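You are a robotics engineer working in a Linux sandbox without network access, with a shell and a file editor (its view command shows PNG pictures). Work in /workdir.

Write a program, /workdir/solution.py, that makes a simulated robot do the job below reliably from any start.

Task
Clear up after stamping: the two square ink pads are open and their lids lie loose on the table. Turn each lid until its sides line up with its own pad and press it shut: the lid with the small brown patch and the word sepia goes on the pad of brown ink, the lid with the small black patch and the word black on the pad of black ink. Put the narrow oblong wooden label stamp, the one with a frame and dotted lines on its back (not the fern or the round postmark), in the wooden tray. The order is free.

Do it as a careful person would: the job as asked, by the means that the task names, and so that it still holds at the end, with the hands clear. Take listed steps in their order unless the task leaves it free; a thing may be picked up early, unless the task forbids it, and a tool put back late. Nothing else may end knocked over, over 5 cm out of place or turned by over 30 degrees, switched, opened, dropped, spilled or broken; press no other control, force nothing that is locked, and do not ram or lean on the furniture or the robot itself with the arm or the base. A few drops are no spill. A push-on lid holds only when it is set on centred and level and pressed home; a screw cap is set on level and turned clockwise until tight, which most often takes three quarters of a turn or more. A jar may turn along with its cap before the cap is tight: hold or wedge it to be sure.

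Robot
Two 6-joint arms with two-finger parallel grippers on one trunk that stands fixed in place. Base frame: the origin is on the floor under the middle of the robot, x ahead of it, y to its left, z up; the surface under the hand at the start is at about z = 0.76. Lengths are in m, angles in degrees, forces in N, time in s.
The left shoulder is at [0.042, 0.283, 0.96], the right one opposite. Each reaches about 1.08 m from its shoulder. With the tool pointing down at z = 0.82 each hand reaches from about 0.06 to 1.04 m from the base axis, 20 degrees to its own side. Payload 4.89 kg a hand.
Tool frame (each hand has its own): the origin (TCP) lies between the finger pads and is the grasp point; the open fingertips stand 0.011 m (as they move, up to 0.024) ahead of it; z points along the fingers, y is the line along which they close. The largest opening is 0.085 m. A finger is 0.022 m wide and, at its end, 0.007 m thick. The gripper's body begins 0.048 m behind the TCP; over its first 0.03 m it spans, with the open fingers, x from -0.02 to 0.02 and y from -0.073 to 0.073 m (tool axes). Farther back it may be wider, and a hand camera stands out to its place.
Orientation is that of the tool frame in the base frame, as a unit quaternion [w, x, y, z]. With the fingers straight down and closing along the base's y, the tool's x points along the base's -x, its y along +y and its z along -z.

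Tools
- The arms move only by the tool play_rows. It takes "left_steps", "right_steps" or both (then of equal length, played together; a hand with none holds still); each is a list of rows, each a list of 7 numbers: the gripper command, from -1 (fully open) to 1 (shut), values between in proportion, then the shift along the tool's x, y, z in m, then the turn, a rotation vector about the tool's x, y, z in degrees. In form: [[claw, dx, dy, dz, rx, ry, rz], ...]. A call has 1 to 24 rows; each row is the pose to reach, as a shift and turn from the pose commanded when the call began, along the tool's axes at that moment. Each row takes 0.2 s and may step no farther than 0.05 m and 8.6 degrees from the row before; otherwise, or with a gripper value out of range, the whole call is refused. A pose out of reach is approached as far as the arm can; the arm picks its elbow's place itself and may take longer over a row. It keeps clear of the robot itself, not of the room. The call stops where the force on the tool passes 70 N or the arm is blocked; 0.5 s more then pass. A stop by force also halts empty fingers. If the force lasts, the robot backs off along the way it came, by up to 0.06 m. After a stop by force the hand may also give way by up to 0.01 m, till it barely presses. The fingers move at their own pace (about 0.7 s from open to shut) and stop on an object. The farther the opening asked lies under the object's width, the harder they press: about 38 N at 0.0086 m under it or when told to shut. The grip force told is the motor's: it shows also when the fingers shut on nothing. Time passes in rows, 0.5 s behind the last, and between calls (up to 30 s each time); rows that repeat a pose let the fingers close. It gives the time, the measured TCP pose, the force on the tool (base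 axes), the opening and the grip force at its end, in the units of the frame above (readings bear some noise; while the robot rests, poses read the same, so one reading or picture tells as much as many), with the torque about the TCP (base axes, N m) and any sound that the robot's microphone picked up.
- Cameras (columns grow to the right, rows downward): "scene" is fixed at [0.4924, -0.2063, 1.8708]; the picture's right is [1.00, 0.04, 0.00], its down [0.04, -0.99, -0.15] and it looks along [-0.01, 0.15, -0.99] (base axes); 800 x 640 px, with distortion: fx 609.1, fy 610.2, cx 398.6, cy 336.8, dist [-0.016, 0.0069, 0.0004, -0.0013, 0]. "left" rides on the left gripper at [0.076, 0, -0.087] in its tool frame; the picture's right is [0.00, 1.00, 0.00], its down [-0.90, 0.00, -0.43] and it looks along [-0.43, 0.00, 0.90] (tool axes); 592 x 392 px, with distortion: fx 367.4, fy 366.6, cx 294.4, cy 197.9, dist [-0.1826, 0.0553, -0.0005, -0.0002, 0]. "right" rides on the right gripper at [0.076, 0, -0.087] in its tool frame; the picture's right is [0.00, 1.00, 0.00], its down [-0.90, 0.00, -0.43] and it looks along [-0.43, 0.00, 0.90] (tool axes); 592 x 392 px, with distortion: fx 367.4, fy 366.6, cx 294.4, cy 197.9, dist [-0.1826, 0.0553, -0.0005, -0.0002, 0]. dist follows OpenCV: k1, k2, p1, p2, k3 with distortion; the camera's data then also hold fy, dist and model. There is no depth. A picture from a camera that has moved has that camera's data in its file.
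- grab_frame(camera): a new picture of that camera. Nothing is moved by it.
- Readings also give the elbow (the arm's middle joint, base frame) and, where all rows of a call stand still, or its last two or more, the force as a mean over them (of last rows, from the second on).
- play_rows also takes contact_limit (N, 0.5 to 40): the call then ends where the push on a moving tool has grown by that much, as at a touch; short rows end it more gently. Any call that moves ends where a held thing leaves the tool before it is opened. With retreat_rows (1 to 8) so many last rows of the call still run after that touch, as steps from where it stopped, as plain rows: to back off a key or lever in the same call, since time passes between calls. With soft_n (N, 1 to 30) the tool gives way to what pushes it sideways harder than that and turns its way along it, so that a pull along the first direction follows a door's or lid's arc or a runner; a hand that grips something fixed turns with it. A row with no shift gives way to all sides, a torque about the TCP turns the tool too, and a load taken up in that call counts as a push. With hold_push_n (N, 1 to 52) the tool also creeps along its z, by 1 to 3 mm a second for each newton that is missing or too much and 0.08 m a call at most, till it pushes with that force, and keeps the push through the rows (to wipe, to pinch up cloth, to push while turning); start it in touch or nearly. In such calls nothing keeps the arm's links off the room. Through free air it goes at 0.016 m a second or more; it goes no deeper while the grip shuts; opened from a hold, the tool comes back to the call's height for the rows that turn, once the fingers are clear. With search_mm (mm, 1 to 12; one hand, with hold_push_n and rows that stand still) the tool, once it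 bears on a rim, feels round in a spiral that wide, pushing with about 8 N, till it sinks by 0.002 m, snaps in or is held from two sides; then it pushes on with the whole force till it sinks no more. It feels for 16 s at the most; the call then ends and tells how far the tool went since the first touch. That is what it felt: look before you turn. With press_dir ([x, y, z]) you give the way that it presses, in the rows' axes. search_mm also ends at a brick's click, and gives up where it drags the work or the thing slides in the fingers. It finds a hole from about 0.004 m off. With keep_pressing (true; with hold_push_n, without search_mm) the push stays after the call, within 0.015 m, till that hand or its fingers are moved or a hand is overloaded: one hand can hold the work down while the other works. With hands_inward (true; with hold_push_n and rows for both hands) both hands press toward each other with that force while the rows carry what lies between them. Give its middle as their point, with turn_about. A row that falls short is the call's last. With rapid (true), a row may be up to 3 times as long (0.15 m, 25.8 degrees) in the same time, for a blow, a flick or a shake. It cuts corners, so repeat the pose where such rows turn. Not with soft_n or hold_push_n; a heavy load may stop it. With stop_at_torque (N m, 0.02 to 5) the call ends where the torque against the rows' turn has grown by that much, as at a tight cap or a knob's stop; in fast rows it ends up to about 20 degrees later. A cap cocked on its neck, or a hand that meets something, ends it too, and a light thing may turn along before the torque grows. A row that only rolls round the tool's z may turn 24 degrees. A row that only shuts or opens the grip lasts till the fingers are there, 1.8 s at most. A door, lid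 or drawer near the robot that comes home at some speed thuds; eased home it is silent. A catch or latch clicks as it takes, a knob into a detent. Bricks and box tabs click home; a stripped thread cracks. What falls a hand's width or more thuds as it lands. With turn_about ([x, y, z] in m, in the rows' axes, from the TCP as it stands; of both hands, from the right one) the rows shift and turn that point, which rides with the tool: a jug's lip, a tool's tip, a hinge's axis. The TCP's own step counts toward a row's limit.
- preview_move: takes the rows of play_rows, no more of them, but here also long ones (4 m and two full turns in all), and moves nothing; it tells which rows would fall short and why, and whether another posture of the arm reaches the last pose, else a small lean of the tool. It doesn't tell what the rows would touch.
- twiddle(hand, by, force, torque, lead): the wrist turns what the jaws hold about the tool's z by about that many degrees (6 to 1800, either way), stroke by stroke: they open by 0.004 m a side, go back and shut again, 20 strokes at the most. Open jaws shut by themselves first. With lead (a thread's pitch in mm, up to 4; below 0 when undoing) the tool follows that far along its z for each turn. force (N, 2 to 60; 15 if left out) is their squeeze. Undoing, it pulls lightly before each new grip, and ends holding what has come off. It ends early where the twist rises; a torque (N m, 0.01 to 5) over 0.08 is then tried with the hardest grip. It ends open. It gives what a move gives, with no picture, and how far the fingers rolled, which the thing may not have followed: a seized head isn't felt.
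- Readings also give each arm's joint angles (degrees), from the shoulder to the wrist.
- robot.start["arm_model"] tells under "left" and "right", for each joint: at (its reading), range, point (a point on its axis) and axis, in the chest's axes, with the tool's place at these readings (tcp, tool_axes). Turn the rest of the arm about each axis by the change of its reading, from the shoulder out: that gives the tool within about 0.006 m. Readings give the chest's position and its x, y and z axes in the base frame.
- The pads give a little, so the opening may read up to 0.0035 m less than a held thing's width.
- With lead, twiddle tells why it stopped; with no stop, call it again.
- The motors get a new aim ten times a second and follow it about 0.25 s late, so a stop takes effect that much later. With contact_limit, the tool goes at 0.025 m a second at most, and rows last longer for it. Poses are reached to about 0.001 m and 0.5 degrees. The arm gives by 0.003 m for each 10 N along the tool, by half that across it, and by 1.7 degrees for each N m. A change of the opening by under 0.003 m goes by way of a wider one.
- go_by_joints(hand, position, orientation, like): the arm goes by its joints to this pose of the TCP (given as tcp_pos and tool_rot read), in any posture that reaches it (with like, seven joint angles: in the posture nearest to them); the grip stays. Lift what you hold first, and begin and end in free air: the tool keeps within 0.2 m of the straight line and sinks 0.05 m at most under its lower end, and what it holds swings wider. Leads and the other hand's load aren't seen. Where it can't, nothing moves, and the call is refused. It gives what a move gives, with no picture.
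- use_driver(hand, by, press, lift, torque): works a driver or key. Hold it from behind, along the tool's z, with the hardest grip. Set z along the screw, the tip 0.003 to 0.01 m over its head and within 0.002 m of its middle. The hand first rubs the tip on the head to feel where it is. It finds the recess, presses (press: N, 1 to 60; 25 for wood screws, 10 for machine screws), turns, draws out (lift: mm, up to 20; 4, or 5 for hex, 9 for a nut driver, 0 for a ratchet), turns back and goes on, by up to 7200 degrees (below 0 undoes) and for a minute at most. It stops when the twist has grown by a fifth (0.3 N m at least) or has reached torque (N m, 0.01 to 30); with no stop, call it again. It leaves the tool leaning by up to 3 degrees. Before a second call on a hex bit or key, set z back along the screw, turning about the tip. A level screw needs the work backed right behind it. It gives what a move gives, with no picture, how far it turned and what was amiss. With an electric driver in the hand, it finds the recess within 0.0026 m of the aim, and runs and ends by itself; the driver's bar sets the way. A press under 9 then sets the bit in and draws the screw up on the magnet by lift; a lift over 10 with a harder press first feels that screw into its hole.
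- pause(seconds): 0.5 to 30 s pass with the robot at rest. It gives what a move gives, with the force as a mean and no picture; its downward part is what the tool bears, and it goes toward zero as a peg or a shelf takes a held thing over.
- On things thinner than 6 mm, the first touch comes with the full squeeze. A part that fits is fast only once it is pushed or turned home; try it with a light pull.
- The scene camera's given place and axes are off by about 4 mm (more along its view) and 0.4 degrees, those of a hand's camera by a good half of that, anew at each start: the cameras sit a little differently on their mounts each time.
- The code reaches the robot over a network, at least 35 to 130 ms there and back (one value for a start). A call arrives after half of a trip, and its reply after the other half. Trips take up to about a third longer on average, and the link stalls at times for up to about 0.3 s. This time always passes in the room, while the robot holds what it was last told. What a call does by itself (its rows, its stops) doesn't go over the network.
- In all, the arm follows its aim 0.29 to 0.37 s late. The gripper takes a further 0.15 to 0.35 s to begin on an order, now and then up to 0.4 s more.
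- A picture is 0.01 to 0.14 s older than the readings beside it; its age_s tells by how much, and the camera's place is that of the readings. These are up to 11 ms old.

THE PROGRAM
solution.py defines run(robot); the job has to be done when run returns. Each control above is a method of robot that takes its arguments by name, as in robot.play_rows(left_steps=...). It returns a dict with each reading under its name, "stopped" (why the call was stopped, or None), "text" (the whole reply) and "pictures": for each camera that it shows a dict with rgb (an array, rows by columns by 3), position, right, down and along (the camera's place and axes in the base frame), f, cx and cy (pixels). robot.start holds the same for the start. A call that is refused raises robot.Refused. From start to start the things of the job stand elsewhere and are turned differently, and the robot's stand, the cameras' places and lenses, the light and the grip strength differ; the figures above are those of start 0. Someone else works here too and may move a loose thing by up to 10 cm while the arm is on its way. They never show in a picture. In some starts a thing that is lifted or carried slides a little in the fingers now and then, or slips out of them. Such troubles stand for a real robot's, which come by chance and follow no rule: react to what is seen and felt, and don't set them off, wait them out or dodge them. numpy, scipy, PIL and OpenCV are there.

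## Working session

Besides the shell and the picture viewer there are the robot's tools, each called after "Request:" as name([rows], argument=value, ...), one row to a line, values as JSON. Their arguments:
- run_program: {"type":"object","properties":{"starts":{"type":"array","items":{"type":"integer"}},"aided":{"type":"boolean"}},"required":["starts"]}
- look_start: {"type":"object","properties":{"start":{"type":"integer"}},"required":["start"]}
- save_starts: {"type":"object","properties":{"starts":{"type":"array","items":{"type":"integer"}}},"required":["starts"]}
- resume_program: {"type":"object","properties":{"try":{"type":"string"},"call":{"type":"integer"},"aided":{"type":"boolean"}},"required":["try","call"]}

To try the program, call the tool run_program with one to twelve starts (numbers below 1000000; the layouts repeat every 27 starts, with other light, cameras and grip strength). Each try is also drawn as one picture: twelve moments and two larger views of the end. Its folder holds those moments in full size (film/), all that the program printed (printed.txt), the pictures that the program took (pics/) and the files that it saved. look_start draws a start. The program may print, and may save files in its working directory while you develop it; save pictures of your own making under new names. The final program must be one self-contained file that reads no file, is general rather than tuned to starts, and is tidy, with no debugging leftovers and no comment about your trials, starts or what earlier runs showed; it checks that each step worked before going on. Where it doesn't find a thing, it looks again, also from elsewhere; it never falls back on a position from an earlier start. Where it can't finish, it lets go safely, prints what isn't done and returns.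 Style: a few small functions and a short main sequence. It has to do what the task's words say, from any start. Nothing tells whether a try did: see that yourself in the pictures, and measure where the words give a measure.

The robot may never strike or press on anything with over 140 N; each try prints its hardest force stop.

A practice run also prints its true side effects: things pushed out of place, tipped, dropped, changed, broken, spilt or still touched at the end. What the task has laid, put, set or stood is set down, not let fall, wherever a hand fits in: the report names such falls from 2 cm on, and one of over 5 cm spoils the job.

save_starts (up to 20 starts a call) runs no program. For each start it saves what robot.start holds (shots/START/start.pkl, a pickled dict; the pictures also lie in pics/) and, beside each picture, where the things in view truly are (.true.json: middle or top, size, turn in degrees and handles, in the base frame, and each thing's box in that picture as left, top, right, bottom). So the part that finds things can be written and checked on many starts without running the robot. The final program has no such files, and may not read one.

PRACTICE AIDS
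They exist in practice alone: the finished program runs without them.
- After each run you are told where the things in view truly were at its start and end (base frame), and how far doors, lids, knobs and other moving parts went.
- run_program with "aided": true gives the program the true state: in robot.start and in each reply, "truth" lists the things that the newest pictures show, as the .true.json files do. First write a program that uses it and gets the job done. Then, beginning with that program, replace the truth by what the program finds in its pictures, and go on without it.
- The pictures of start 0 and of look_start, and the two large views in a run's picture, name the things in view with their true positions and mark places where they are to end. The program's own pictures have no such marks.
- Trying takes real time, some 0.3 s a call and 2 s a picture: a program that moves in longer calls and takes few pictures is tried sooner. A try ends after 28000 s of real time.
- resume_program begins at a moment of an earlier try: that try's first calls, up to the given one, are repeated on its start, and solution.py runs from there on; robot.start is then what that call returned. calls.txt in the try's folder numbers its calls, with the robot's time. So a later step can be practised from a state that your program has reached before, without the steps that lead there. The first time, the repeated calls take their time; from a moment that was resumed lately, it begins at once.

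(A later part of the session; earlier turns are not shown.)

```bash
cd /workdir; ls; ls dev | head -100; cat dev/build.sh; cat -n dev/main.py | sed -n 1,400p
```

```text
dev
pics
runs
shots
solution.py
start0
ba.py
base.py
build.sh
core.py
dbg.py
det.py
det2.py
ends.py
exp1.py
exp2.py
exp3.py
exp4.py
exp5.py
fit.py
geo.py
h1.py
h1run.py
harvest.pkl
harvest.py
harvest2.py
hv.py
inks.py
kin.py
m0.png
m1.png
m2.png
m3.png
m4.png
main.py
main_011.py
main_012.py
main_013.py
main_015.py
main_016.py
mont.py
rp.py
st.py
stampcases.pkl
stampcases2.pkl
summ.py
t1.py
t10.py
t11.py
t12.py
t13.py
t14.py
t2.py
t3.py
t4.py
t5.py
t6.py
t7.py
t8.py
t9.py
tumbled.pkl
vis.py
cd /workdir/dev; cat main.py dbg.py > ../solution.py; python -c "import ast;ast.parse(open('../solution.py').read())"
     1	"""Put the label stamp in the tray and press each lid onto its own ink pad."""
     2	import itertools
     3	from collections import namedtuple
     4	
     5	import cv2
     6	import numpy as np
     7	from scipy.ndimage import gaussian_filter1d
     8	from scipy.optimize import least_squares
     9	from scipy.spatial.transform import Rotation
    10	
    11	TABLE = 0.76
    12	ORIGIN, UP, LEVEL = np.zeros(3), np.array([0.0, 0.0, 1.0]), np.eye(3)
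    13	DOWNWARD = np.diag([-1.0, 1.0, -1.0])
    14	CAMERA, WRIST = np.array([0.0758, 0.0, -0.0873]), np.array([0.0, 0.0, -0.242])
    15	OPEN, PLAY, SQUEEZE, HOVER = 0.085, 0.022, 0.014, 0.04
    16	FINGERTIPS = (0.034, 0.05, 0.074, 0.085), (0.0235, 0.0212, 0.0152, 0.011)  # opening, reach past the TCP
    17	CARRY_HEIGHT, CLEAR_HEIGHT = TABLE + 0.095, TABLE + 0.23
    18	ZONES = {"left": np.array([[0.2, -0.15], [1.0, 0.4]]), "right": np.array([[0.1, -0.55], [0.6, 0.3]])}
    19	PARKING = {"left": (0.42, 0.58), "right": (0.45, -0.42)}
    20	HAND = np.array([[(-0.02, -0.075, -0.105), (0.02, 0.075, -0.025)],   # knuckles
    21	                 [(-0.04, -0.04, -0.3), (0.04, 0.04, -0.07)],        # body
    22	                 [(0.04, -0.018, -0.13), (0.105, 0.018, -0.07)],     # camera
    23	                 [(-0.072, -0.025, -0.135), (-0.03, 0.025, -0.085)],  # plug
    24	                 [(-0.06, -0.06, -0.3), (0.06, 0.06, -0.18)]])       # wrist
    25	
    26	
    27	class Trouble(Exception):
    28	    """A step did not work."""
    29	
    30	
    31	def require(condition, complaint):
    32	    if not condition:
    33	        raise Trouble(complaint)
    34	
    35	
    36	# Geometry
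    37	
    38	class Pose(namedtuple("Pose", "pos axes")):
    39	    def outer(self, points):
    40	        return self.pos + np.asarray(points) @ self.axes.T
    41	
    42	    def inner(self, points):
    43	        return (np.asarray(points) - self.pos) @ self.axes
    44	
    45	    def __mul__(self, other):
    46	        return Pose(self.outer(other.pos), self.axes @ other.axes)
    47	
    48	    def inverse(self):
    49	        return Pose(self.inner(ORIGIN), self.axes.T)
    50	
    51	    def shifted(self, shift):
    52	        return Pose(self.pos + shift, self.axes)
    53	
    54	    def nudged(self, change):
    55	        return self * Pose(change[:3] / 1000, turn(change[3:]))
    56	
    57	
    58	def turn(vector):
    59	    return Rotation.from_rotvec(vector, degrees=True).as_matrix()
    60	
    61	
    62	def tool_axes(yaw, lean=0.0):
    63	    return turn(yaw * UP) @ DOWNWARD @ turn([0, -lean, 0])
    64	
    65	
    66	def heading(vector):
    67	    return np.degrees(np.arctan2(vector[1], vector[0]))
    68	
    69	
    70	def distance(a, b):
    71	    return np.linalg.norm(a[..., :2] - b[..., :2], axis=-1)
    72	
    73	
    74	def grid(pose, reach, cell):
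    75	    xs, ys = (np.arange(-n, n + 1) * cell for n in (np.broadcast_to(reach, 2) / cell).astype(int))
    76	    return pose.outer(np.dstack(np.meshgrid(xs, ys, 0)))
    77	
    78	
    79	# Pictures
    80	
    81	class Picture:
    82	    def __init__(self, data, camera=None):
    83	        self.data, self.rgb = data, data["rgb"].astype(np.float32)
    84	        axes = np.column_stack([data["right"], data["down"], data["along"]])
    85	        self.camera = Pose(np.array(data["position"] if camera is None else camera), axes)
    86	
    87	    def pixels(self, points):
    88	        rays = self.camera.inner(points)
    89	        flat = np.clip(rays[..., :2] / np.maximum(rays[..., 2:], 1e-3), -1.5, 1.5)
    90	        k1, k2, p1, p2, k3 = self.data["dist"]
    91	        r2 = (flat ** 2).sum(-1, keepdims=True)
    92	        flat = flat * (1 + r2 * (k1 + r2 * (k2 + r2 * k3)) + 2 * flat @ [[p2], [p1]]) + r2 * [p2, p1]
    93	        return flat * [self.data["f"], self.data["fy"]] + [self.data["cx"], self.data["cy"]]
    94	
    95	    def colours(self, points, blur=0.1):
    96	        """Colours at a sheet of points in the base frame, NaN where it is out of view."""
    97	        return cv2.remap(cv2.GaussianBlur(self.rgb, (0, 0), blur), np.float32(self.pixels(points)), None,
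    98	                         cv2.INTER_LINEAR, borderValue=(np.nan,) * 3)
    99	
   100	    def pixel_size(self, point):
   101	        return np.linalg.norm(point - self.camera.pos) / self.data["f"]
   102	
   103	
   104	def within(x, y, half_x, half_y):
   105	    return (abs(x) < half_x) & (abs(y) < half_y)
   106	
   107	
   108	def lid_shade(x, y):
   109	    return np.select([within(x + 12.6, y - 22, 3, 4.5), within(x - 13.5, y, 6.5, 24), within(x + 1, y, 5, 25),
   110	                      within(x, y, 31, 31), within(x, y, 37, 37)], [0.2, 0.5, 0.62, 0.8, 0.1], 0.5)
   111	
   112	
   113	def pad_shade(x, y):
   114	    return np.select([within(x, y, 29, 29), within(x, y, 37, 37)], [0.28, 0.1], 0.55)
   115	
   116	
   117	def stamp_shade(x, y):
   118	    outer, inner = (np.max([abs(x) * 0.6 - a, abs(y) - a, (abs(x) * 0.6 + abs(y) - b) * 0.7], axis=0)
   119	                    for a, b in ((14.6, 25.2), (12.1, 20.2)))
   120	    lines = (abs(outer) < 0.6) | (abs(inner) < 0.3) | within(x, abs(y) - 3.15, 14.3, 0.3)
   121	    return np.select([lines, within(x, y, 27.5, 16.7)], [0.34, 0.8], 0.36)
   122	
   123	
   124	def tray_shade(x, y):
   125	    return np.select([within(x, y, 110, 57), within(x, y, 124, 69), within(x, y, 130, 75)], [0.7, 0.45, 0.8], 0.4)
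   126	
   127	
   128	# A thing's pose is that of the middle of its top. face: half the side of the light square on it.
   129	# roll: how far a tumbled stamp is tipped toward its own y, so that it settles on its next face.
   130	Kind = namedtuple("Kind", "name size shade period least_match face roll", defaults=(None, 0))
   131	LID = Kind("lid", np.array([0.074, 0.074, 0.0115]), lid_shade, 360, 0.6, 0.0308)
   132	PAD = Kind("pad", np.array([0.076, 0.076, 0.0145]), pad_shade, 90, 0.5, 0.029)
   133	STAMP = Kind("label stamp", np.array([0.056, 0.034, 0.025]), stamp_shade, 180, 0.36)
   134	TRAY = Kind("tray", np.array([0.26, 0.15, 0.022]), tray_shade, 180, 0.38)
   135	UPTURNED, ON_SIDE, ON_END = (STAMP._replace(size=STAMP.size[order], roll=70)
   136	                             for order in ([0, 1, 2], [0, 2, 1], [1, 2, 0]))
   137	SHUT_LID_OVER_PAD, TRAY_FLOOR = 0.0045, 0.004
   138	SLIDE, SLIDE_AND_RISE, FREE = [0, 1, 5], [0, 1, 2, 5], [0, 1, 2, 3, 4, 5]
   139	SIDES = np.repeat([[1, 0, 0], [0, 1, 0], [-1, 0, 0], [0, -1, 0]], 24, axis=0)
   140	
   141	
   142	def contrast(image, spread):
   143	    image = np.float32(np.log(image + 0.03))
   144	    mean, share = (cv2.GaussianBlur(np.float32(layer), (0, 0), spread)
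   145	                   for layer in (np.nan_to_num(image), np.isfinite(image)))
   146	    return np.nan_to_num(image - mean / (share + 1e-6))
   147	
   148	
   149	def template(kind, cell):
   150	    points = grid(Pose(ORIGIN, LEVEL), 0.55 * kind.size[:2] + 10 * cell, cell / 5) * 1000
   151	    shade = contrast(cv2.GaussianBlur(kind.shade(points[..., 0], points[..., 1]), (0, 0), 4.5), 20)
   152	    middle, half = np.array(shade.shape) // 2, (0.55 * kind.size[1::-1] / cell).astype(int) * 5
   153	    shade = shade[tuple(slice(m - h, m + h + 1, 5) for m, h in zip(middle, half))]
   154	    return (shade - shade.mean()) / shade.std() / shade.size
   155	
   156	
   157	def matches(picture, kind, centre, radius, rise=0.0):
   158	    """Yield the match and pose of what looks most like this kind of thing round the centre, best first."""
   159	    centre = np.r_[centre[:2], TABLE + kind.size[2] + rise]
   160	    pixel = picture.pixel_size(centre)
   161	    cell = max(pixel, kind.size[1] / 40)
   162	    pattern = template(kind, cell)
   163	    points = grid(Pose(centre, LEVEL), radius + 0.7 * kind.size[0], cell)
   164	    image = contrast(picture.colours(points, 0.6 * cell / pixel).mean(2) / 255, 4)
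   165	    best, best_yaw = np.zeros((2,) + image.shape)
   166	    for yaw in range(0, kind.period, max(3, kind.period // 60)):
   167	        matrix = cv2.getRotationMatrix2D((len(image) // 2,) * 2, yaw, 1)
   168	        turned = cv2.warpAffine(image, matrix, image.shape)
   169	        variance = cv2.blur(turned ** 2, pattern.shape[::-1]) - cv2.blur(turned, pattern.shape[::-1]) ** 2
   170	        match = cv2.filter2D(turned, -1, pattern) / np.sqrt(variance + 0.001)
   171	        match = cv2.warpAffine(match, cv2.invertAffineTransform(matrix), image.shape)
   172	        best_yaw[match > best] = yaw
   173	        best = np.maximum(best, match)
   174	    best[distance(points, centre) > radius] = 0
   175	    while best.any():
   176	        at = np.unravel_index(best.argmax(), best.shape)
   177	        yield best[at], Pose(points[at], turn(best_yaw[at] * UP))
   178	        best[distance(points, points[at]) < 0.8 * kind.size[1]] = 0
   179	
   180	
   181	def edge_rays(picture, kind, pose, reach):
   182	    """Camera rays to where the light square falls off to its dark rim, and the side that each lies on."""
   183	    steps, step = np.linspace(-reach, reach, 81, retstep=True)
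   184	    outline = kind.face * (SIDES + np.cross(UP, SIDES) * np.tile(np.linspace(-0.8, 0.8, 24), 4)[:, None])
   185	    shades = picture.colours(pose.outer(outline[:, None] + SIDES[:, None] * steps[:, None])).mean(2)
   186	    seen = np.isfinite(shades[:, abs(steps) < 0.0031]).all(1)
   187	    width = max(0.7 * picture.pixel_size(pose.pos), reach / 10)
   188	    fall, share = (np.nan_to_num(-gaussian_filter1d(layer, width / step, order=1, mode="nearest"))
   189	                   for layer in (shades[seen], np.log(shades[seen] + 5)))
   190	    fall *= abs(steps - steps[share.argmax(1), None]) < 4 * width
   191	    weights = np.maximum(fall - 0.5 * fall.max(1, keepdims=True), 1e-9)
   192	    edge = outline[seen] + SIDES[seen] * (weights @ steps / weights.sum(1))[:, None]
   193	    return picture.camera.inner(pose.outer(edge)), SIDES[seen]
   194	
   195	
   196	def edge_errors(kind, camera, rays, sides):
   197	    """How far the rays miss the square's sides, in mm; the camera's pose is given in the thing's frame."""
   198	    rays = rays @ camera.axes.T
   199	    return 1000 * (((camera.pos - rays * camera.pos[2] / rays[:, 2:]) * sides).sum(1) - kind.face)
   200	
   201	
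   202	def fit(picture, kind, pose, freedom):
   203	    """The exact pose of a lid or pad that lies about at this pose, or None if it is not there."""
   204	    for reach, free in ((0.014, SLIDE), (0.008, freedom), (0.004, freedom), (0.003, freedom)):
   205	        spread = np.eye(6)[free]
   206	        rays, sides = edge_rays(picture, kind, pose, reach)
   207	        if abs(sides).sum(0)[:2].min() < 8:
   208	            return None
   209	        result = least_squares(
   210	            lambda change: edge_errors(kind, pose.nudged(change @ spread).inverse() * picture.camera, rays, sides),
   211	            np.zeros(len(free)), loss="cauchy", f_scale=150 * reach)
   212	        pose = pose.nudged(result.x @ spread)
   213	    log("fit", kind.name, pose, len(rays), np.mean(abs(result.fun) < 0.7), np.median(abs(result.fun)))
   214	    return pose if np.mean(abs(result.fun) < 0.7) > 0.8 else None
   215	
   216	
   217	def ink_of(picture, kind, pose):
   218	    """The ink on a pad's cushion or a lid's patch, or None if this is no such thing."""
   219	    def colour(x, y, reach):
   220	        return np.median(picture.colours(grid(Pose(pose.outer([x, y, 0]), pose.axes), reach, 0.0005)), axis=(0, 1))
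   221	
   222	    middle, rim = colour(0, 0, 0.02), np.median([colour(*0.0338 * side[:2], 0.001) for side in SIDES[::24]], axis=0)
   223	    ink, neutral = (colour(-0.0126, 0.022, 0.002), middle) if kind is LID else (middle, rim)
   224	    log("ink", kind.name, middle, rim, ink)
   225	    red, green, blue = ink / neutral
   226	    if green < 0.8 or kind is PAD:
   227	        return "brown" if 2 * red > 1.13 * (green + blue) else "black"
   228	
   229	
   230	def print_match(picture, pose, cell=0.0005):
   231	    """How well the face at this pose matches the frame and lines on the label stamp's back."""
   232	    x, y, _ = np.moveaxis(1000 * grid(Pose(ORIGIN, LEVEL), STAMP.size[:2] / 2 - 0.0013, cell / 3), 2, 0)
   233	    drawing = cv2.GaussianBlur(np.float32(stamp_shade(x, y)), (0, 0), 2.4 * picture.pixel_size(pose.pos) / cell)
   234	    face = np.nan_to_num(picture.colours(grid(pose, STAMP.size[:2] / 2 + 0.0015, cell)).mean(2))
   235	    return cv2.matchTemplate(face, drawing[::3, ::3], cv2.TM_CCOEFF_NORMED).max()
   236	
   237	
   238	def rubber_patch(picture, place):
   239	    """The pose, length and width of the patch of a stamp's red rubber nearest to the place, or None."""
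   240	    points = grid(Pose(np.r_[place[:2], TABLE + 0.03], LEVEL), 0.18, 0.001)
   241	    red, green, blue = np.moveaxis(np.nan_to_num(picture.colours(points, 0.7)) + 5, 2, 0)
   242	    count, labels = cv2.connectedComponents(np.uint8(red / green * np.minimum(1, blue / green) > 1.3))
   243	    patches = []
   244	    for spots in (points[labels == label] for label in range(1, count)):
   245	        if len(spots) > 40:
   246	            spreads, axes = np.linalg.eigh(np.cov(spots[:, :2].T))
   247	            width, length = np.sqrt(12 * abs(spreads))
   248	            log("patch", spots.mean(0), length, width, heading(axes[:, 1]))
   249	            if 0.024 < length < 0.064 and width < length - 0.013:
   250	                patches.append((Pose(spots.mean(0), turn(heading(axes[:, 1]) * UP)), length, width))
   251	    return min(patches, key=lambda patch: distance(patch[0].pos, place), default=None)
   252	
   253	
   254	def locate(picture, kind, ink, place, radius):
   255	    """The pose of such a thing near the place, or None."""
   256	    for match, pose in matches(picture, kind, place, radius):
   257	        log("match", kind.name, match, pose)
   258	        if match < kind.least_match:
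   259	            return None
   260	        if kind is LID:
   261	            pose = fit(picture, kind, pose, SLIDE_AND_RISE) or fit(picture, kind, pose, FREE)
   262	        if kind is PAD:
   263	            pose = fit(picture, kind, pose, SLIDE)
   264	        if kind is STAMP and print_match(picture, pose) < 0.55:
   265	            continue
   266	        if pose and (not ink or ink_of(picture, kind, pose) == ink):
   267	            return pose
   268	
   269	
   270	def confirm(picture, kind, pose):
   271	    """The pose of the thing close under the hand, which must still lie where it was seen."""
   272	    if kind.face:
   273	        seen = fit(picture, kind, pose, FREE)
   274	    else:
   275	        match, found = max((next(matches(picture, kind, pose.pos, 0.015, rise), (0, pose))
   276	                            for rise in np.linspace(-0.009, 0.009, 7)), key=lambda option: option[0])
   277	        log("confirm", match, found)
   278	        lined_up = abs(found.axes[:, 0] @ pose.axes[:, 0]) > 0.98
   279	        seen = Pose(np.r_[found.pos[:2], pose.pos[2]], pose.axes) if match > 0.45 and lined_up else None
   280	    require(seen, f"the {kind.name} has been moved")
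   281	    return seen
   282	
   283	
   284	def heights(picture, other, points, cell):
   285	    """Heights over the table by stereo. The rows of points run from the first camera toward the other."""
   286	    images = [view.colours(points) for view in (picture, other)]
   287	    seen = cv2.erode(np.uint8(np.isfinite(images[0] + images[1]).all(2)), np.ones((9, 9)))
   288	    images = [np.uint8(15.9 * np.sqrt(np.nan_to_num(image))) for image in images]
   289	    textured = cv2.morphologyEx(images[0], cv2.MORPH_GRADIENT, np.ones((5, 5))).max(2) > 12
   290	    matcher = cv2.StereoSGBM_create(minDisparity=-4, numDisparities=48, blockSize=5, P1=600, P2=3600, preFilterCap=31,
   291	                                    disp12MaxDiff=1, uniquenessRatio=10, speckleWindowSize=80, speckleRange=1,
   292	                                    mode=cv2.STEREO_SGBM_MODE_HH)
   293	    shift = matcher.compute(*images) / 16 * cell
   294	    height = (picture.camera.pos[2] - TABLE) * shift / (distance(picture.camera.pos, other.camera.pos) + shift)
   295	    return np.where(seen & textured & (shift > -4 * cell), height, np.nan)
   296	
   297	
   298	def raised_points(before, picture, after, centre, cell=0.0012):
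   299	    """Points that stand over the table as seen both with the picture before and the one after."""
   300	    points = grid(Pose(centre, turn(heading(after.camera.pos - before.camera.pos) * UP)), (0.3, 0.26), cell)
   301	    ahead, behind = heights(picture, after, points, cell), heights(picture, before, points[:, ::-1], cell)[:, ::-1]
   302	    height = np.where(abs(ahead - behind) < 0.008, (ahead + behind) / 2, np.nan)
   303	    height -= np.nanmedian(height) - 0.001
   304	    raised = cv2.erode(np.uint8(height > 0.007), np.ones((3, 3))) > 0
   305	    share = height[raised][:, None] / (picture.camera.pos[2] - TABLE)
   306	    return points[raised] + share * (picture.camera.pos - points[raised])
   307	
   308	
   309	# The arm
   310	
   311	class Arm:
   312	    def __init__(self, robot, side):
   313	        self.robot, self.side, self.zone = robot, side, ZONES[side]
   314	        self.base = np.array(robot.start["chest position"]) + robot.start["arm_model"][side]["point"][0]
   315	        self.claw, self.held, self.snapped, self.mount_error, self.last_seen = -1.0, 0.0, False, np.zeros(6), {}
   316	        self.bumps = np.zeros((0, 3))  # where the fingers have met something
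   317	        self.barred = [(self.base, 0.215), (self.base * (1, -1, 1), 0.31)]  # circles that the wrist keeps out of
   318	        self.read(robot.start)
   319	
   320	    def read(self, reply):
   321	        axes = Rotation.from_quat(np.roll(reply[self.side + "_tool_rot"], -1)).as_matrix()
   322	        self.pose, self.gap = Pose(np.array(reply[self.side + "_tcp_pos"]), axes), reply[self.side + "_finger_gap"]
   323	        self.snapped |= "snap" in str(reply.get("heard"))
   324	
   325	    def posture(self, pose):
   326	        """How far the arm is stretched, its swing about its base and the roll of its wrist."""
   327	        wrist = pose.outer(WRIST) - self.base
   328	        swing = heading(wrist) + np.sign(self.base[1]) * np.degrees(np.arcsin(min(1, 0.134 / np.hypot(*wrist[:2]))))
   329	        ahead, aside, _ = turn(swing * UP).T
   330	        link = np.cross(pose.axes[:, 2], aside)
   331	        forearm_end = wrist - 0.1 * link / np.linalg.norm(link)
   332	        return np.hypot(forearm_end @ ahead, forearm_end[2]), swing, heading(-link @ pose.axes)
   333	
   334	    def reaches(self, pose, leeway=0.0):
   335	        span, _, roll = self.posture(pose)
   336	        lowest = pose.pos[2] + (HAND * pose.axes[2]).min(1).sum(1).min()
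   337	        return (0.17 - leeway < span < 0.803 + leeway and abs(roll) < 168 + 1000 * leeway and lowest > TABLE + 0.014
   338	                and all(distance(pose.outer(WRIST), centre) > radius - leeway for centre, radius in self.barred))
   339	
   340	    def coordinates(self, pose):
   341	        _, swing, roll = self.posture(pose)
   342	        angles = Rotation.from_matrix(pose.axes @ DOWNWARD).as_euler("ZYX", degrees=True)
   343	        angles[0] += 360 * np.round((swing + roll - angles[0]) / 360)
   344	        return np.r_[pose.pos, angles]
   345	
   346	    def path(self, start, goal, step=0.03):
   347	        """Poses from start to goal that turn the wrist the way round that it can go; bowed only to stay in reach."""
   348	        first, last = self.coordinates(start), self.coordinates(goal)
   349	        outward = np.r_[turn(heading(start.pos + goal.pos - 2 * self.base) * UP)[:, 0], 0, 0, 0]
   350	        for bow in (0, -0.04, 0.04, -0.08, 0.08, -0.15, 0.15, 0):
   351	            length = np.linalg.norm(goal.pos - start.pos) + 3 * abs(bow)
   352	            shares = np.linspace(0, 1, int(max(length / step, abs(last - first)[3:].sum() / 7)) + 2)[1:, None]
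   353	            rows = first + shares * (last - first) + bow * np.sin(np.pi * shares) * outward
   354	            turns = Rotation.from_euler("ZYX", rows[:, 3:], degrees=True).as_matrix() @ DOWNWARD
   355	            poses = list(map(Pose, rows[:, :3], turns))
   356	            if all(self.reaches(pose, 0.006) for pose in poses):
   357	                break
   358	        return poses
   359	
   360	    def play(self, poses, **options):
   361	        """Go through the poses and return why the arm was stopped, if it was."""
   362	        steps = [self.pose.inverse() * pose for pose in poses]
   363	        rows = [[self.claw, *step.pos.tolist(), *Rotation.from_matrix(step.axes).as_rotvec(degrees=True).tolist()]
   364	                for step in steps]
   365	        try:
   366	            reply = self.robot.play_rows(**{self.side + "_steps": rows}, **options)
   367	        except self.robot.Refused as refusal:
   368	            raise Trouble(f"a move was refused: {refusal}") from refusal
   369	        self.read(reply)
   370	        lost = "left the tool" in str(reply["stopped"])
   371	        if self.held and (lost or self.gap < self.held - 0.006):
   372	            self.held = 0.0
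   373	            raise Trouble("it slipped out of the fingers")
   374	        return None if lost else reply["stopped"]
   375	
   376	    def move(self, *goals, tolerance=0.006):
   377	        for goal in goals:
   378	            for _ in range(5):
   379	                poses = self.path(self.pose, goal) + [goal]
   380	                stopped = self.play(poses[:24])
   381	                require(not stopped, f"the arm was stopped: {stopped}")
   382	                miss = np.linalg.norm(self.pose.pos - goal.pos) if len(poses) <= 24 else np.inf
   383	                if miss < tolerance:
   384	                    break
   385	                log("miss", miss, goal, self.pose, self.posture(goal))
   386	            if miss > max(0.01, tolerance):
   387	                self.barred.append((goal.outer(WRIST), 0.08))
   388	                raise Trouble("the arm could not get there")
   389	
   390	    def feel(self, goal, force):
   391	        """Move a short way gently, and tell whether a touch ended it."""
   392	        way = [Pose(pos, goal.axes) for pos in np.linspace(self.pose.pos, goal.pos, 13)[1:]]
   393	        return bool(self.play(way + [goal], contact_limit=force))
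   394	
   395	    def grip(self, opening):
   396	        self.claw, self.held = 1 - 2 * opening / OPEN, 0.0
   397	        self.play([self.pose] * 2)
   398	
   399	    def look(self):
   400	        picture = Picture(self.robot.grab_frame(camera=self.side)["pictures"][self.side], self.pose.outer(CAMERA))
```

```bash
cd /workdir; cat -n dev/main.py | sed -n 400,800p
```

```text
   400	        picture = Picture(self.robot.grab_frame(camera=self.side)["pictures"][self.side], self.pose.outer(CAMERA))
   401	        picture.camera = picture.camera.nudged(self.mount_error)
   402	        return picture
   403	
   404	
   405	# Looking
   406	
   407	def aim(axes, target, height, pitch=22):
   408	    """The tool pose that has the camera so high over the target and sees it so many degrees off the tool's axis."""
   409	    ray = axes @ turn([0, -pitch, 0])[:, 2]
   410	    return Pose(target + height * ray / ray[2] - axes @ CAMERA, axes)
   411	
   412	
   413	def viewpoints(arm, targets, height):
   414	    """Tool poses within reach, all turned alike, that look down on the targets most steeply."""
   415	    roll = arm.posture(arm.pose)[2]
   416	
   417	    def cost(option):
   418	        return abs(option[1] + 22) + 0.1 * abs(arm.posture(aim(tool_axes(*option), targets[0], height))[2] - roll)
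   419	
   420	    for option in sorted(itertools.product(range(-180, 180, 15), range(-50, 21, 10)), key=cost):
   421	        poses = [aim(tool_axes(*option), target, height) for target in targets]
   422	        if all(map(arm.reaches, poses)):
   423	            return poses
   424	    raise Trouble("the camera cannot be brought over the place")
   425	
   426	
   427	def spot(arm, kind, ink, place):
   428	    """Look down on a place and return the thing's pose if it lies near."""
   429	    arm.move(*viewpoints(arm, [np.r_[place[:2], TABLE]], 0.4), tolerance=0.03)
   430	    return locate(arm.look(), kind, ink, place, 0.25)
   431	
   432	
   433	def places(arm, kind, ink):
   434	    """Where to look: where the thing was last, where the scene camera suggests, then all over the arm's zone."""
   435	    if (kind.name, ink) in arm.last_seen:
   436	        yield arm.last_seen[kind.name, ink].pos
   437	    (low, high), middle = arm.zone, arm.zone.mean(0)
   438	    scene = Picture(arm.robot.grab_frame(camera="scene")["pictures"]["scene"])
   439	    guesses = (pose.pos for _, pose in matches(scene, kind, middle, distance(low, middle)))
   440	    yield from itertools.islice((at for at in guesses if np.all((low < at[:2]) & (at[:2] < high))), 3)
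   441	    spots = itertools.product(*(np.arange(a + 0.1, b, 0.2) for a, b in zip(low, high)))
   442	    yield from sorted(map(np.array, spots), key=lambda at: distance(at, middle))
   443	
   444	
   445	def find(arm, kind, ink=None):
   446	    for place in places(arm, kind, ink):
   447	        pose = spot(arm, kind, ink, place)
   448	        if pose and distance(pose.pos, place) > 0.06:
   449	            pose = spot(arm, kind, ink, pose.pos)
   450	        if pose:
   451	            arm.last_seen[kind.name, ink] = pose
   452	            return pose
   453	    raise Trouble(f"the {kind.name} was not found")
   454	
   455	
   456	def find_tumbled(arm):
   457	    """How and where the stamp lies if it has tumbled over near where the hand left it, else None."""
   458	    last = arm.last_seen.get((STAMP.name, None))
   459	    patch = last and not spot(arm, STAMP, None, last.pos) and rubber_patch(arm.look(), last.pos)
   460	    if not patch:
   461	        return None
   462	    rubber, views = patch[0], []
   463	    for pose in viewpoints(arm, rubber.outer([(0, -0.06, 0), (0, 0.06, 0)]), 0.36):
   464	        arm.move(pose, tolerance=0.03)
   465	        views.append(rubber_patch(arm.look(), rubber.pos))
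   466	    require(all(views), "the tumbled stamp was lost from sight")
   467	    (first, length, width), (second, _, other_width) = views
   468	    kind = UPTURNED if min(width, other_width) > 0.022 else ON_SIDE if length > 0.043 else ON_END
   469	    axes = rubber.axes @ turn(180 * (width > other_width) * UP)  # y is the side from which more rubber shows
   470	    middle = (first.pos + second.pos) / 2 - (0 if kind is UPTURNED else 0.013) * axes[:, 1]
   471	    log("tumbled", kind.size, Pose(middle, axes))
   472	    return kind, Pose(np.r_[middle[:2], TABLE + 0.003 + kind.size[2]], axes)
   473	
   474	
   475	def calibrate(arm, lid):
   476	    """Find how the hand's camera sits on its mount by looking at one lid from several sides."""
   477	    views = []
   478	    for yaw, lean, height, aside in ((-90, -45, 0.34, 0), (-90, -20, 0.5, 0), (-90, 10, 0.28, 0), (0, -10, 0.31, 0.14),
   479	                                     (0, -10, 0.31, -0.14), (90, 10, 0.28, 0), (90, -20, 0.5, 0), (90, -45, 0.34, 0)):
   480	        goal = aim(tool_axes(yaw, lean), lid.pos, height) * Pose(np.array([0, aside, 0]), LEVEL)
   481	        if arm.reaches(goal):
   482	            arm.move(goal)
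   483	            picture = arm.look()
   484	            seen = locate(picture, LID, None, lid.pos, 0.025)
   485	            require(seen, "the lid was lost from sight")
   486	            views.append((picture, *edge_rays(picture, LID, seen, 0.003)))
   487	
   488	    def errors(x):
   489	        mount, pose, glare = x[:6], lid.nudged(x[6:12]), x[12]
   490	        return np.concatenate([mount / [3, 3, 3, 0.3, 0.3, 0.3]] + [
   491	            edge_errors(LID, pose.inverse() * picture.camera.nudged(mount), rays, sides)
   492	            - 1000 * glare * picture.pixel_size(lid.pos) for picture, rays, sides in views])
   493	
   494	    result = least_squares(errors, np.zeros(13), loss="soft_l1")
   495	    log("calibrated", result.x, lid.nudged(result.x[6:12]), np.median(abs(result.fun)))
   496	    require(np.median(abs(result.fun)) < 0.3, "the views of the lid disagree")
   497	    arm.mount_error = result.x[:6]
   498	
   499	
   500	def scan(arm, start, end, step=0.06):
   501	    """Points on top of all that stands on the table along the way between two places."""
   502	    way = step * turn(heading(end - start) * UP)[:, 0]
   503	    stops = [np.r_[end[:2], TABLE] - k * way for k in range(int(distance(start, end) / step) + 2, -2, -1)]
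   504	    pictures = []
   505	    for pose in viewpoints(arm, stops, 0.46):
   506	        arm.move(pose)
   507	        pictures.append(arm.look())
   508	        pictures[-1].rgb[235:, :190] = pictures[-1].rgb[235:, -190:] = np.nan  # the fingers
   509	    tops = np.concatenate([raised_points(*pictures[k - 1:k + 2], stops[k]) for k in range(1, len(stops) - 1)])
   510	    cells, counts = np.unique(np.round(tops / 0.005), axis=0, return_counts=True)
   511	    return cells[counts > 3] * 0.005
   512	
   513	
   514	# Planning
   515	
   516	def grasp(kind, quarter, lean, offset):
   517	    """The tool's pose in the thing's frame, and the thing's width between the fingers."""
   518	    width, axes = kind.size[1 - quarter % 2], tool_axes(90 * quarter, lean)
   519	    depth = min(kind.size[2] - 0.0015, 0.018) - 0.011 * abs(np.sin(np.radians(lean)))
   520	    tips = offset * kind.size[1] * tool_axes(90 * quarter)[:, 0] - depth * UP
   521	    return Pose(tips - np.interp(width, *FINGERTIPS) * axes[:, 2], axes), width
   522	
   523	
   524	def resting(kind, floor):
   525	    """The pose in which the thing is set down on this spot of a floor."""
   526	    axes = floor.axes @ turn([-kind.roll, 0, 0])
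   527	    return Pose(floor.pos + abs(axes[2]) @ kind.size / 2 * UP + kind.size[2] / 2 * axes[:, 2], axes)
   528	
   529	
   530	def backed(pose, height):
   531	    """The pose drawn back along the tool's axis till it is at least this high."""
   532	    return pose.shifted(pose.axes[:, 2] * max(0, height - pose.pos[2]) / pose.axes[2, 2])
   533	
   534	
   535	def without(cloud, kind, pose):
   536	    points = pose.inner(cloud)
   537	    return cloud[~(within(points[:, 0], points[:, 1], *kind.size[:2] / 2 + 0.008) & (points[:, 2] < 0.05))]
   538	
   539	
   540	def clearance(cloud, pose, boxes):
   541	    """The least gap between the cloud and the boxes. Only tall things make it negative: low ones can be felt for."""
   542	    cloud = cloud[distance(cloud, pose.pos) < 0.3]
   543	    points = pose.inner(cloud)[:, None]
   544	    gaps = np.linalg.norm(np.maximum(np.maximum(boxes[:, 0] - points, points - boxes[:, 1]), 0), axis=2)
   545	    return (gaps.min(1) + np.where(cloud[:, 2] < TABLE + 0.04, 0.003, -0.001)).min(initial=1.0)
   546	
   547	
   548	def room(arm, cloud, poses, kind, hold, width):
   549	    """How much room the hand and its load have at these poses; below zero if one is out of reach."""
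   550	    if not all(map(arm.reaches, poses)):
   551	        return -1.0
   552	    spread, tips = min(OPEN, width + PLAY) / 2 + 0.011, np.interp(width, *FINGERTIPS)
   553	    hand = np.r_[HAND, [[(-0.011, -spread, -0.025), (0.011, spread, tips)]]]
   554	    load = np.array([[kind.size * (-0.5, -0.5, -1), kind.size * (0.5, 0.5, 0)]])
   555	    return min(min(clearance(cloud, pose, hand), clearance(cloud, pose * hold.inverse(), load))
   556	               for pose in poses)
   557	
   558	
   559	def approach(arm, goal):
   560	    hover = goal.shifted(HOVER * UP)
   561	    return [goal, hover] + arm.path(hover, backed(hover, CLEAR_HEIGHT), 0.05)
   562	
   563	
   564	def peek(goal, shut):
   565	    """The tool pose beside the hover from which the camera sees the pad past the lid in the fingers."""
   566	    far_edge = shut.pos + PAD.face * turn(heading(goal.axes[:, 0]) * UP)[:, 0]
   567	    return aim(goal.axes, far_edge, goal.outer(CAMERA)[2] + HOVER - shut.pos[2], 2)
   568	
   569	
   570	def plan(arm, cloud, kind, source, targets):
   571	    """Choose a hold that is clear both where the thing lies and where it goes, and its pose there."""
   572	    def rate(place, hold, width):
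   573	        poses = approach(arm, place * hold) if arm.reaches(place * hold) else [place * hold]
   574	        if kind is LID and place is not source:
   575	            poses.append(peek(place * hold, place))
   576	        return room(arm, cloud, poses, kind, hold, width), place, hold, width
   577	
   578	    options = []
   579	    alike = [(1,), (3,)] if kind.roll else [range(4)]
   580	    for lean, offset, quarters in itertools.product(range(-40, 26, 5), (-0.2, 0, 0.2), alike):
   581	        grasps = [grasp(kind, quarter, lean, offset) for quarter in quarters]
   582	        (take_room, _, hold, width), (put_room, target, put, _) = (
   583	            max((rate(place, *grip) for place in spots for grip in grasps), key=lambda o: min(o[0], 0.022) - 0.1 * o[3])
   584	            for spots in ([source], targets))
   585	        merit = min(take_room, 0.014) + min(put_room, 0.022) - 0.0002 * abs(lean + 3) - 0.005 * abs(offset)
   586	        if min(take_room, put_room) > 0:
   587	            options.append((merit, hold, width, target * put * hold.inverse(), (lean, offset, take_room, put_room)))
   588	    require(options, f"there is no room for the hand at the {kind.name} or where it goes")
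   589	    log("plan", len(options), max(options, key=lambda option: option[0])[4])
   590	    return max(options, key=lambda option: option[0])[1:4]
   591	
   592	
   593	# Handling
   594	
   595	class Transfer:
   596	    """One try at taking a thing from where it lies to one of its target poses."""
   597	
   598	    def __init__(self, arm, kind, ink, source, targets):
   599	        self.arm, self.kind, self.key, self.source = arm, kind, (kind.name, ink), source
   600	        tops = scan(arm, source.pos, targets[0].pos)
   601	        for pose in [source] + targets:
   602	            tops = without(tops, kind, pose)
   603	        columns = [tops[tops[:, 2] - drop > TABLE] - drop * UP for drop in np.arange(0, 0.2, 0.02)]
   604	        self.cloud = np.concatenate(columns + [tops[tops[:, 2] > TABLE + 0.08] + 0.025 * UP, arm.bumps])
   605	        self.hold, self.width, self.target = plan(arm, self.cloud, kind, source, targets)
   606	        self.opening = min(OPEN, self.width + PLAY)
   607	
   608	    def room(self, poses):
   609	        return room(self.arm, self.cloud, poses, self.kind, self.hold, self.width)
   610	
   611	    def pick(self):
   612	        arm, kind = self.arm, self.kind
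   613	        hover = (self.source * self.hold).shifted(HOVER * UP)
   614	        arm.move(backed(hover, CLEAR_HEIGHT))
   615	        arm.grip(self.opening)
   616	        arm.move(hover)
   617	        if not kind.roll:
   618	            self.source = confirm(arm.look(), kind, self.source)
   619	        goal = self.source * self.hold
   620	        arm.move(goal.shifted(HOVER * UP), tolerance=0.0015)
   621	        if arm.feel(goal, 8):
   622	            arm.bumps = np.r_[arm.bumps, arm.pose.outer([(0, side * self.opening, 0.012) for side in (-0.6, 0.6)])]
   623	            raise Trouble(f"the fingers met something beside the {kind.name}")
   624	        arm.grip(self.width - SQUEEZE)
   625	        log("gripped", arm.gap, arm.pose.pos - goal.pos)
   626	        if abs(arm.gap - self.width) > 0.005:
   627	            arm.grip(self.opening)
   628	            raise Trouble(f"the fingers missed the {kind.name}")
   629	        arm.held = arm.gap
   630	
   631	    def route(self, start, goal):
   632	        """Stops on the lowest clear way between two poses: straight or, if that gives more room, by a corner."""
   633	        def merit(stops):
   634	            rooms = np.array([self.room([pose]) for leg in map(self.arm.path, stops, stops[1:]) for pose in leg])
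   635	            clear = rooms.min() > min(0.017, 0.8 * self.room([stops[0], stops[-1]]))
   636	            return clear, -np.maximum(0.03 - rooms, 0).sum() - 0.002 * len(rooms)
   637	
   638	        corners = [goal.shifted(turn(angle * UP)[:, 0] * size) for angle in range(0, 360, 30) for size in (0.08, 0.15)]
   639	        for height in np.linspace(CARRY_HEIGHT, CLEAR_HEIGHT, 5):
   640	            ways = [[backed(pose, height) for pose in way]
   641	                    for way in [(start, goal)] + [(start, corner, goal) for corner in corners]]
   642	            best = ways[0] if merit(ways[0])[0] else max(ways, key=merit)
   643	            if merit(best)[0]:
   644	                return best
   645	        return ways[0]
   646	
   647	    def carry_over(self, pose):
   648	        arm, start, goal = self.arm, self.arm.pose.shifted(HOVER * UP), (pose * self.hold).shifted(HOVER * UP)
   649	        stops = self.route(start, goal)
   650	        log("carry", stops[0].pos[2], len(stops))
   651	        arm.move(start, *stops, goal)
   652	
   653	    def set_down(self, pose):
   654	        self.carry_over(pose)
   655	        goal = pose * self.hold
   656	        touched = self.arm.feel(goal.shifted(-0.008 * UP), 5)
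   657	        log("set down", self.arm.pose.pos - goal.pos)
   658	        require(touched and self.arm.pose.pos[2] < goal.pos[2] + 0.017, f"the {self.kind.name} did not come to rest")
   659	
   660	    def measure_hold(self):
   661	        picture, expected = self.arm.look(), self.arm.pose * self.hold.inverse()
   662	        lid = fit(picture, LID, expected, FREE) or fit(picture, LID, expected.shifted(-0.008 * UP), FREE)
   663	        require(lid, "the lid sits badly in the fingers")
   664	        log("hold change", self.hold * self.arm.pose.inverse() * lid)
   665	        self.hold = lid.inverse() * self.arm.pose
   666	        return picture, lid
   667	
   668	    def check_pad(self):
   669	        """Look past the lid at the pad, and set the target by where it lies."""
   670	        self.arm.move(peek(self.target * self.hold, self.target))
   671	        picture, lid = self.measure_hold()
   672	        corners = lid.outer(list(itertools.product((-0.038, 0.038), (-0.038, 0.038), (0, -LID.size[2]))))
   673	        picture.rgb[max(0, int(picture.pixels(corners)[:, 1].min())):] = np.nan
   674	        match, pad = next(matches(picture, PAD, self.target.pos, 0.06), (0, self.target))
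   675	        log("peek", match, pad)
   676	        quarters = np.round(heading(self.target.axes[:, 0] @ pad.axes) / 90)
   677	        pad = fit(picture, PAD, pad * Pose(ORIGIN, turn(90 * quarters * UP)), SLIDE)
   678	        require(pad and match > 0.4, "the pad has been moved")
   679	        self.target = pad.shifted(SHUT_LID_OVER_PAD * UP)
   680	
   681	    def line_up(self, height):
   682	        goal = self.target * self.hold
   683	        require(self.room([goal, goal.shifted(height * UP)]) > 0, "the lid has slid too far in the fingers")
   684	        self.arm.move(goal.shifted(height * UP), tolerance=0.0015)
   685	        return goal
   686	
   687	    def press(self):
   688	        """Push the lid down on its pad, and harder if it sits at the right height but has not snapped."""
   689	        self.line_up(0.02)
   690	        self.measure_hold()
   691	        goal = self.line_up(0.014)
   692	        for force, depth in ((14, 0.007), (25, 0.011)):
   693	            self.arm.feel(goal.shifted(-depth * UP), force)
   694	            log("pressed", self.arm.snapped, self.arm.pose.pos - goal.pos)
   695	            if self.arm.snapped or abs(self.arm.pose.pos[2] - goal.pos[2]) > 0.005:
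   696	                return
   697	
   698	    def press_shut(self):
   699	        for _ in range(2):
   700	            self.carry_over(self.target)
   701	            self.check_pad()
   702	            self.press()
   703	            if self.arm.snapped:
   704	                return
   705	        raise Trouble("the lid did not snap shut")
   706	
   707	    def put_back(self):
   708	        """Set the thing down where it came from or, failing that, right under the hand."""
   709	        try:
   710	            self.set_down(self.source)
   711	        except Trouble:
   712	            if self.arm.held:
   713	                self.arm.feel(self.arm.pose.shifted((TABLE - self.arm.pose.pos[2]) * UP), 5)
   714	
   715	    def let_go(self):
   716	        arm = self.arm
   717	        arm.last_seen[self.key] = arm.pose * self.hold.inverse()
   718	        if arm.held:
   719	            arm.grip(self.opening)
   720	        above = arm.pose.shifted(HOVER * UP)
   721	        arm.move(above, backed(above, CLEAR_HEIGHT))
   722	        arm.grip(OPEN)
   723	
   724	    def run(self, deliver):
   725	        """Pick the thing up, deliver it and draw the hand back."""
   726	        try:
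   727	            self.pick()
   728	            deliver()
   729	        except Trouble as trouble:
   730	            log("abandon", trouble)
   731	            if self.arm.held and not self.arm.snapped:
   732	                self.put_back()
   733	            raise
   734	        finally:
   735	            self.let_go()
   736	
   737	
   738	# The job
   739	
   740	def stow_stamp(arm):
   741	    floor = find(arm, TRAY).shifted((TRAY_FLOOR - TRAY.size[2]) * UP)
   742	    kind, stamp = find_tumbled(arm) or (STAMP, find(arm, STAMP))
   743	    targets = [resting(kind, floor * Pose(np.array([along, 0, 0]), turn(yaw * UP)))
   744	               for along in (0, -0.05, 0.05) for yaw in (range(0, 360, 90) if kind.roll else [0])]
   745	    transfer = Transfer(arm, kind, None, stamp, targets)
   746	    transfer.run(lambda: transfer.set_down(transfer.target))
   747	    require(kind is not UPTURNED, "the stamp still lies on its side")
   748	    x, y, _ = find(arm, TRAY).inner(find(arm, STAMP).pos)
   749	    require(within(x, y, *TRAY.size[:2] / 2 - 0.02), "the stamp lies outside the tray")
   750	
   751	
   752	def shut_pad(arm, ink):
   753	    if not arm.mount_error.any():
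   754	        calibrate(arm, find(arm, LID, ink))
   755	    if not arm.snapped:
   756	        lid, pad = find(arm, LID, ink), arm.last_seen.get((PAD.name, ink))
   757	        if not pad or distance(lid.pos, pad.pos) > 0.11:  # a lid that lies nearer may hide the pad
   758	            pad = find(arm, PAD, ink)
   759	        transfer = Transfer(arm, LID, ink, lid, [pad.shifted(SHUT_LID_OVER_PAD * UP)])
   760	        transfer.run(transfer.press_shut)
   761	    lid, pad = find(arm, LID, ink), arm.last_seen[PAD.name, ink]
   762	    log("result", pad.inverse() * lid)
   763	    require(distance(lid.pos, pad.pos) < 0.03, "the lid is not on its pad")
   764	
   765	
   766	def park(arm):
   767	    arm.move(backed(arm.pose, CLEAR_HEIGHT), Pose(np.r_[PARKING[arm.side], TABLE + 0.34], tool_axes(0)))
   768	
   769	
   770	def attempt(job, description):
   771	    for _ in range(10):
   772	        try:
   773	            return job()
   774	        except Trouble as trouble:
   775	            complaint = trouble
   776	            log("TROUBLE", trouble)
   777	    print(f"Not done: {description} ({complaint}).")
   778	
   779	
   780	def run(robot):
   781	    left, right = Arm(robot, "left"), Arm(robot, "right")
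   782	    attempt(lambda: park(left), "moving the left arm aside")
   783	    attempt(lambda: stow_stamp(right), "putting the label stamp in the tray")
   784	    attempt(lambda: park(right), "moving the right arm aside")
   785	    for ink in ("black", "brown"):
   786	        left.snapped = False
   787	        attempt(lambda: shut_pad(left, ink), f"shutting the pad of {ink} ink")
   788	    attempt(lambda: park(left), "moving the left arm aside")
```

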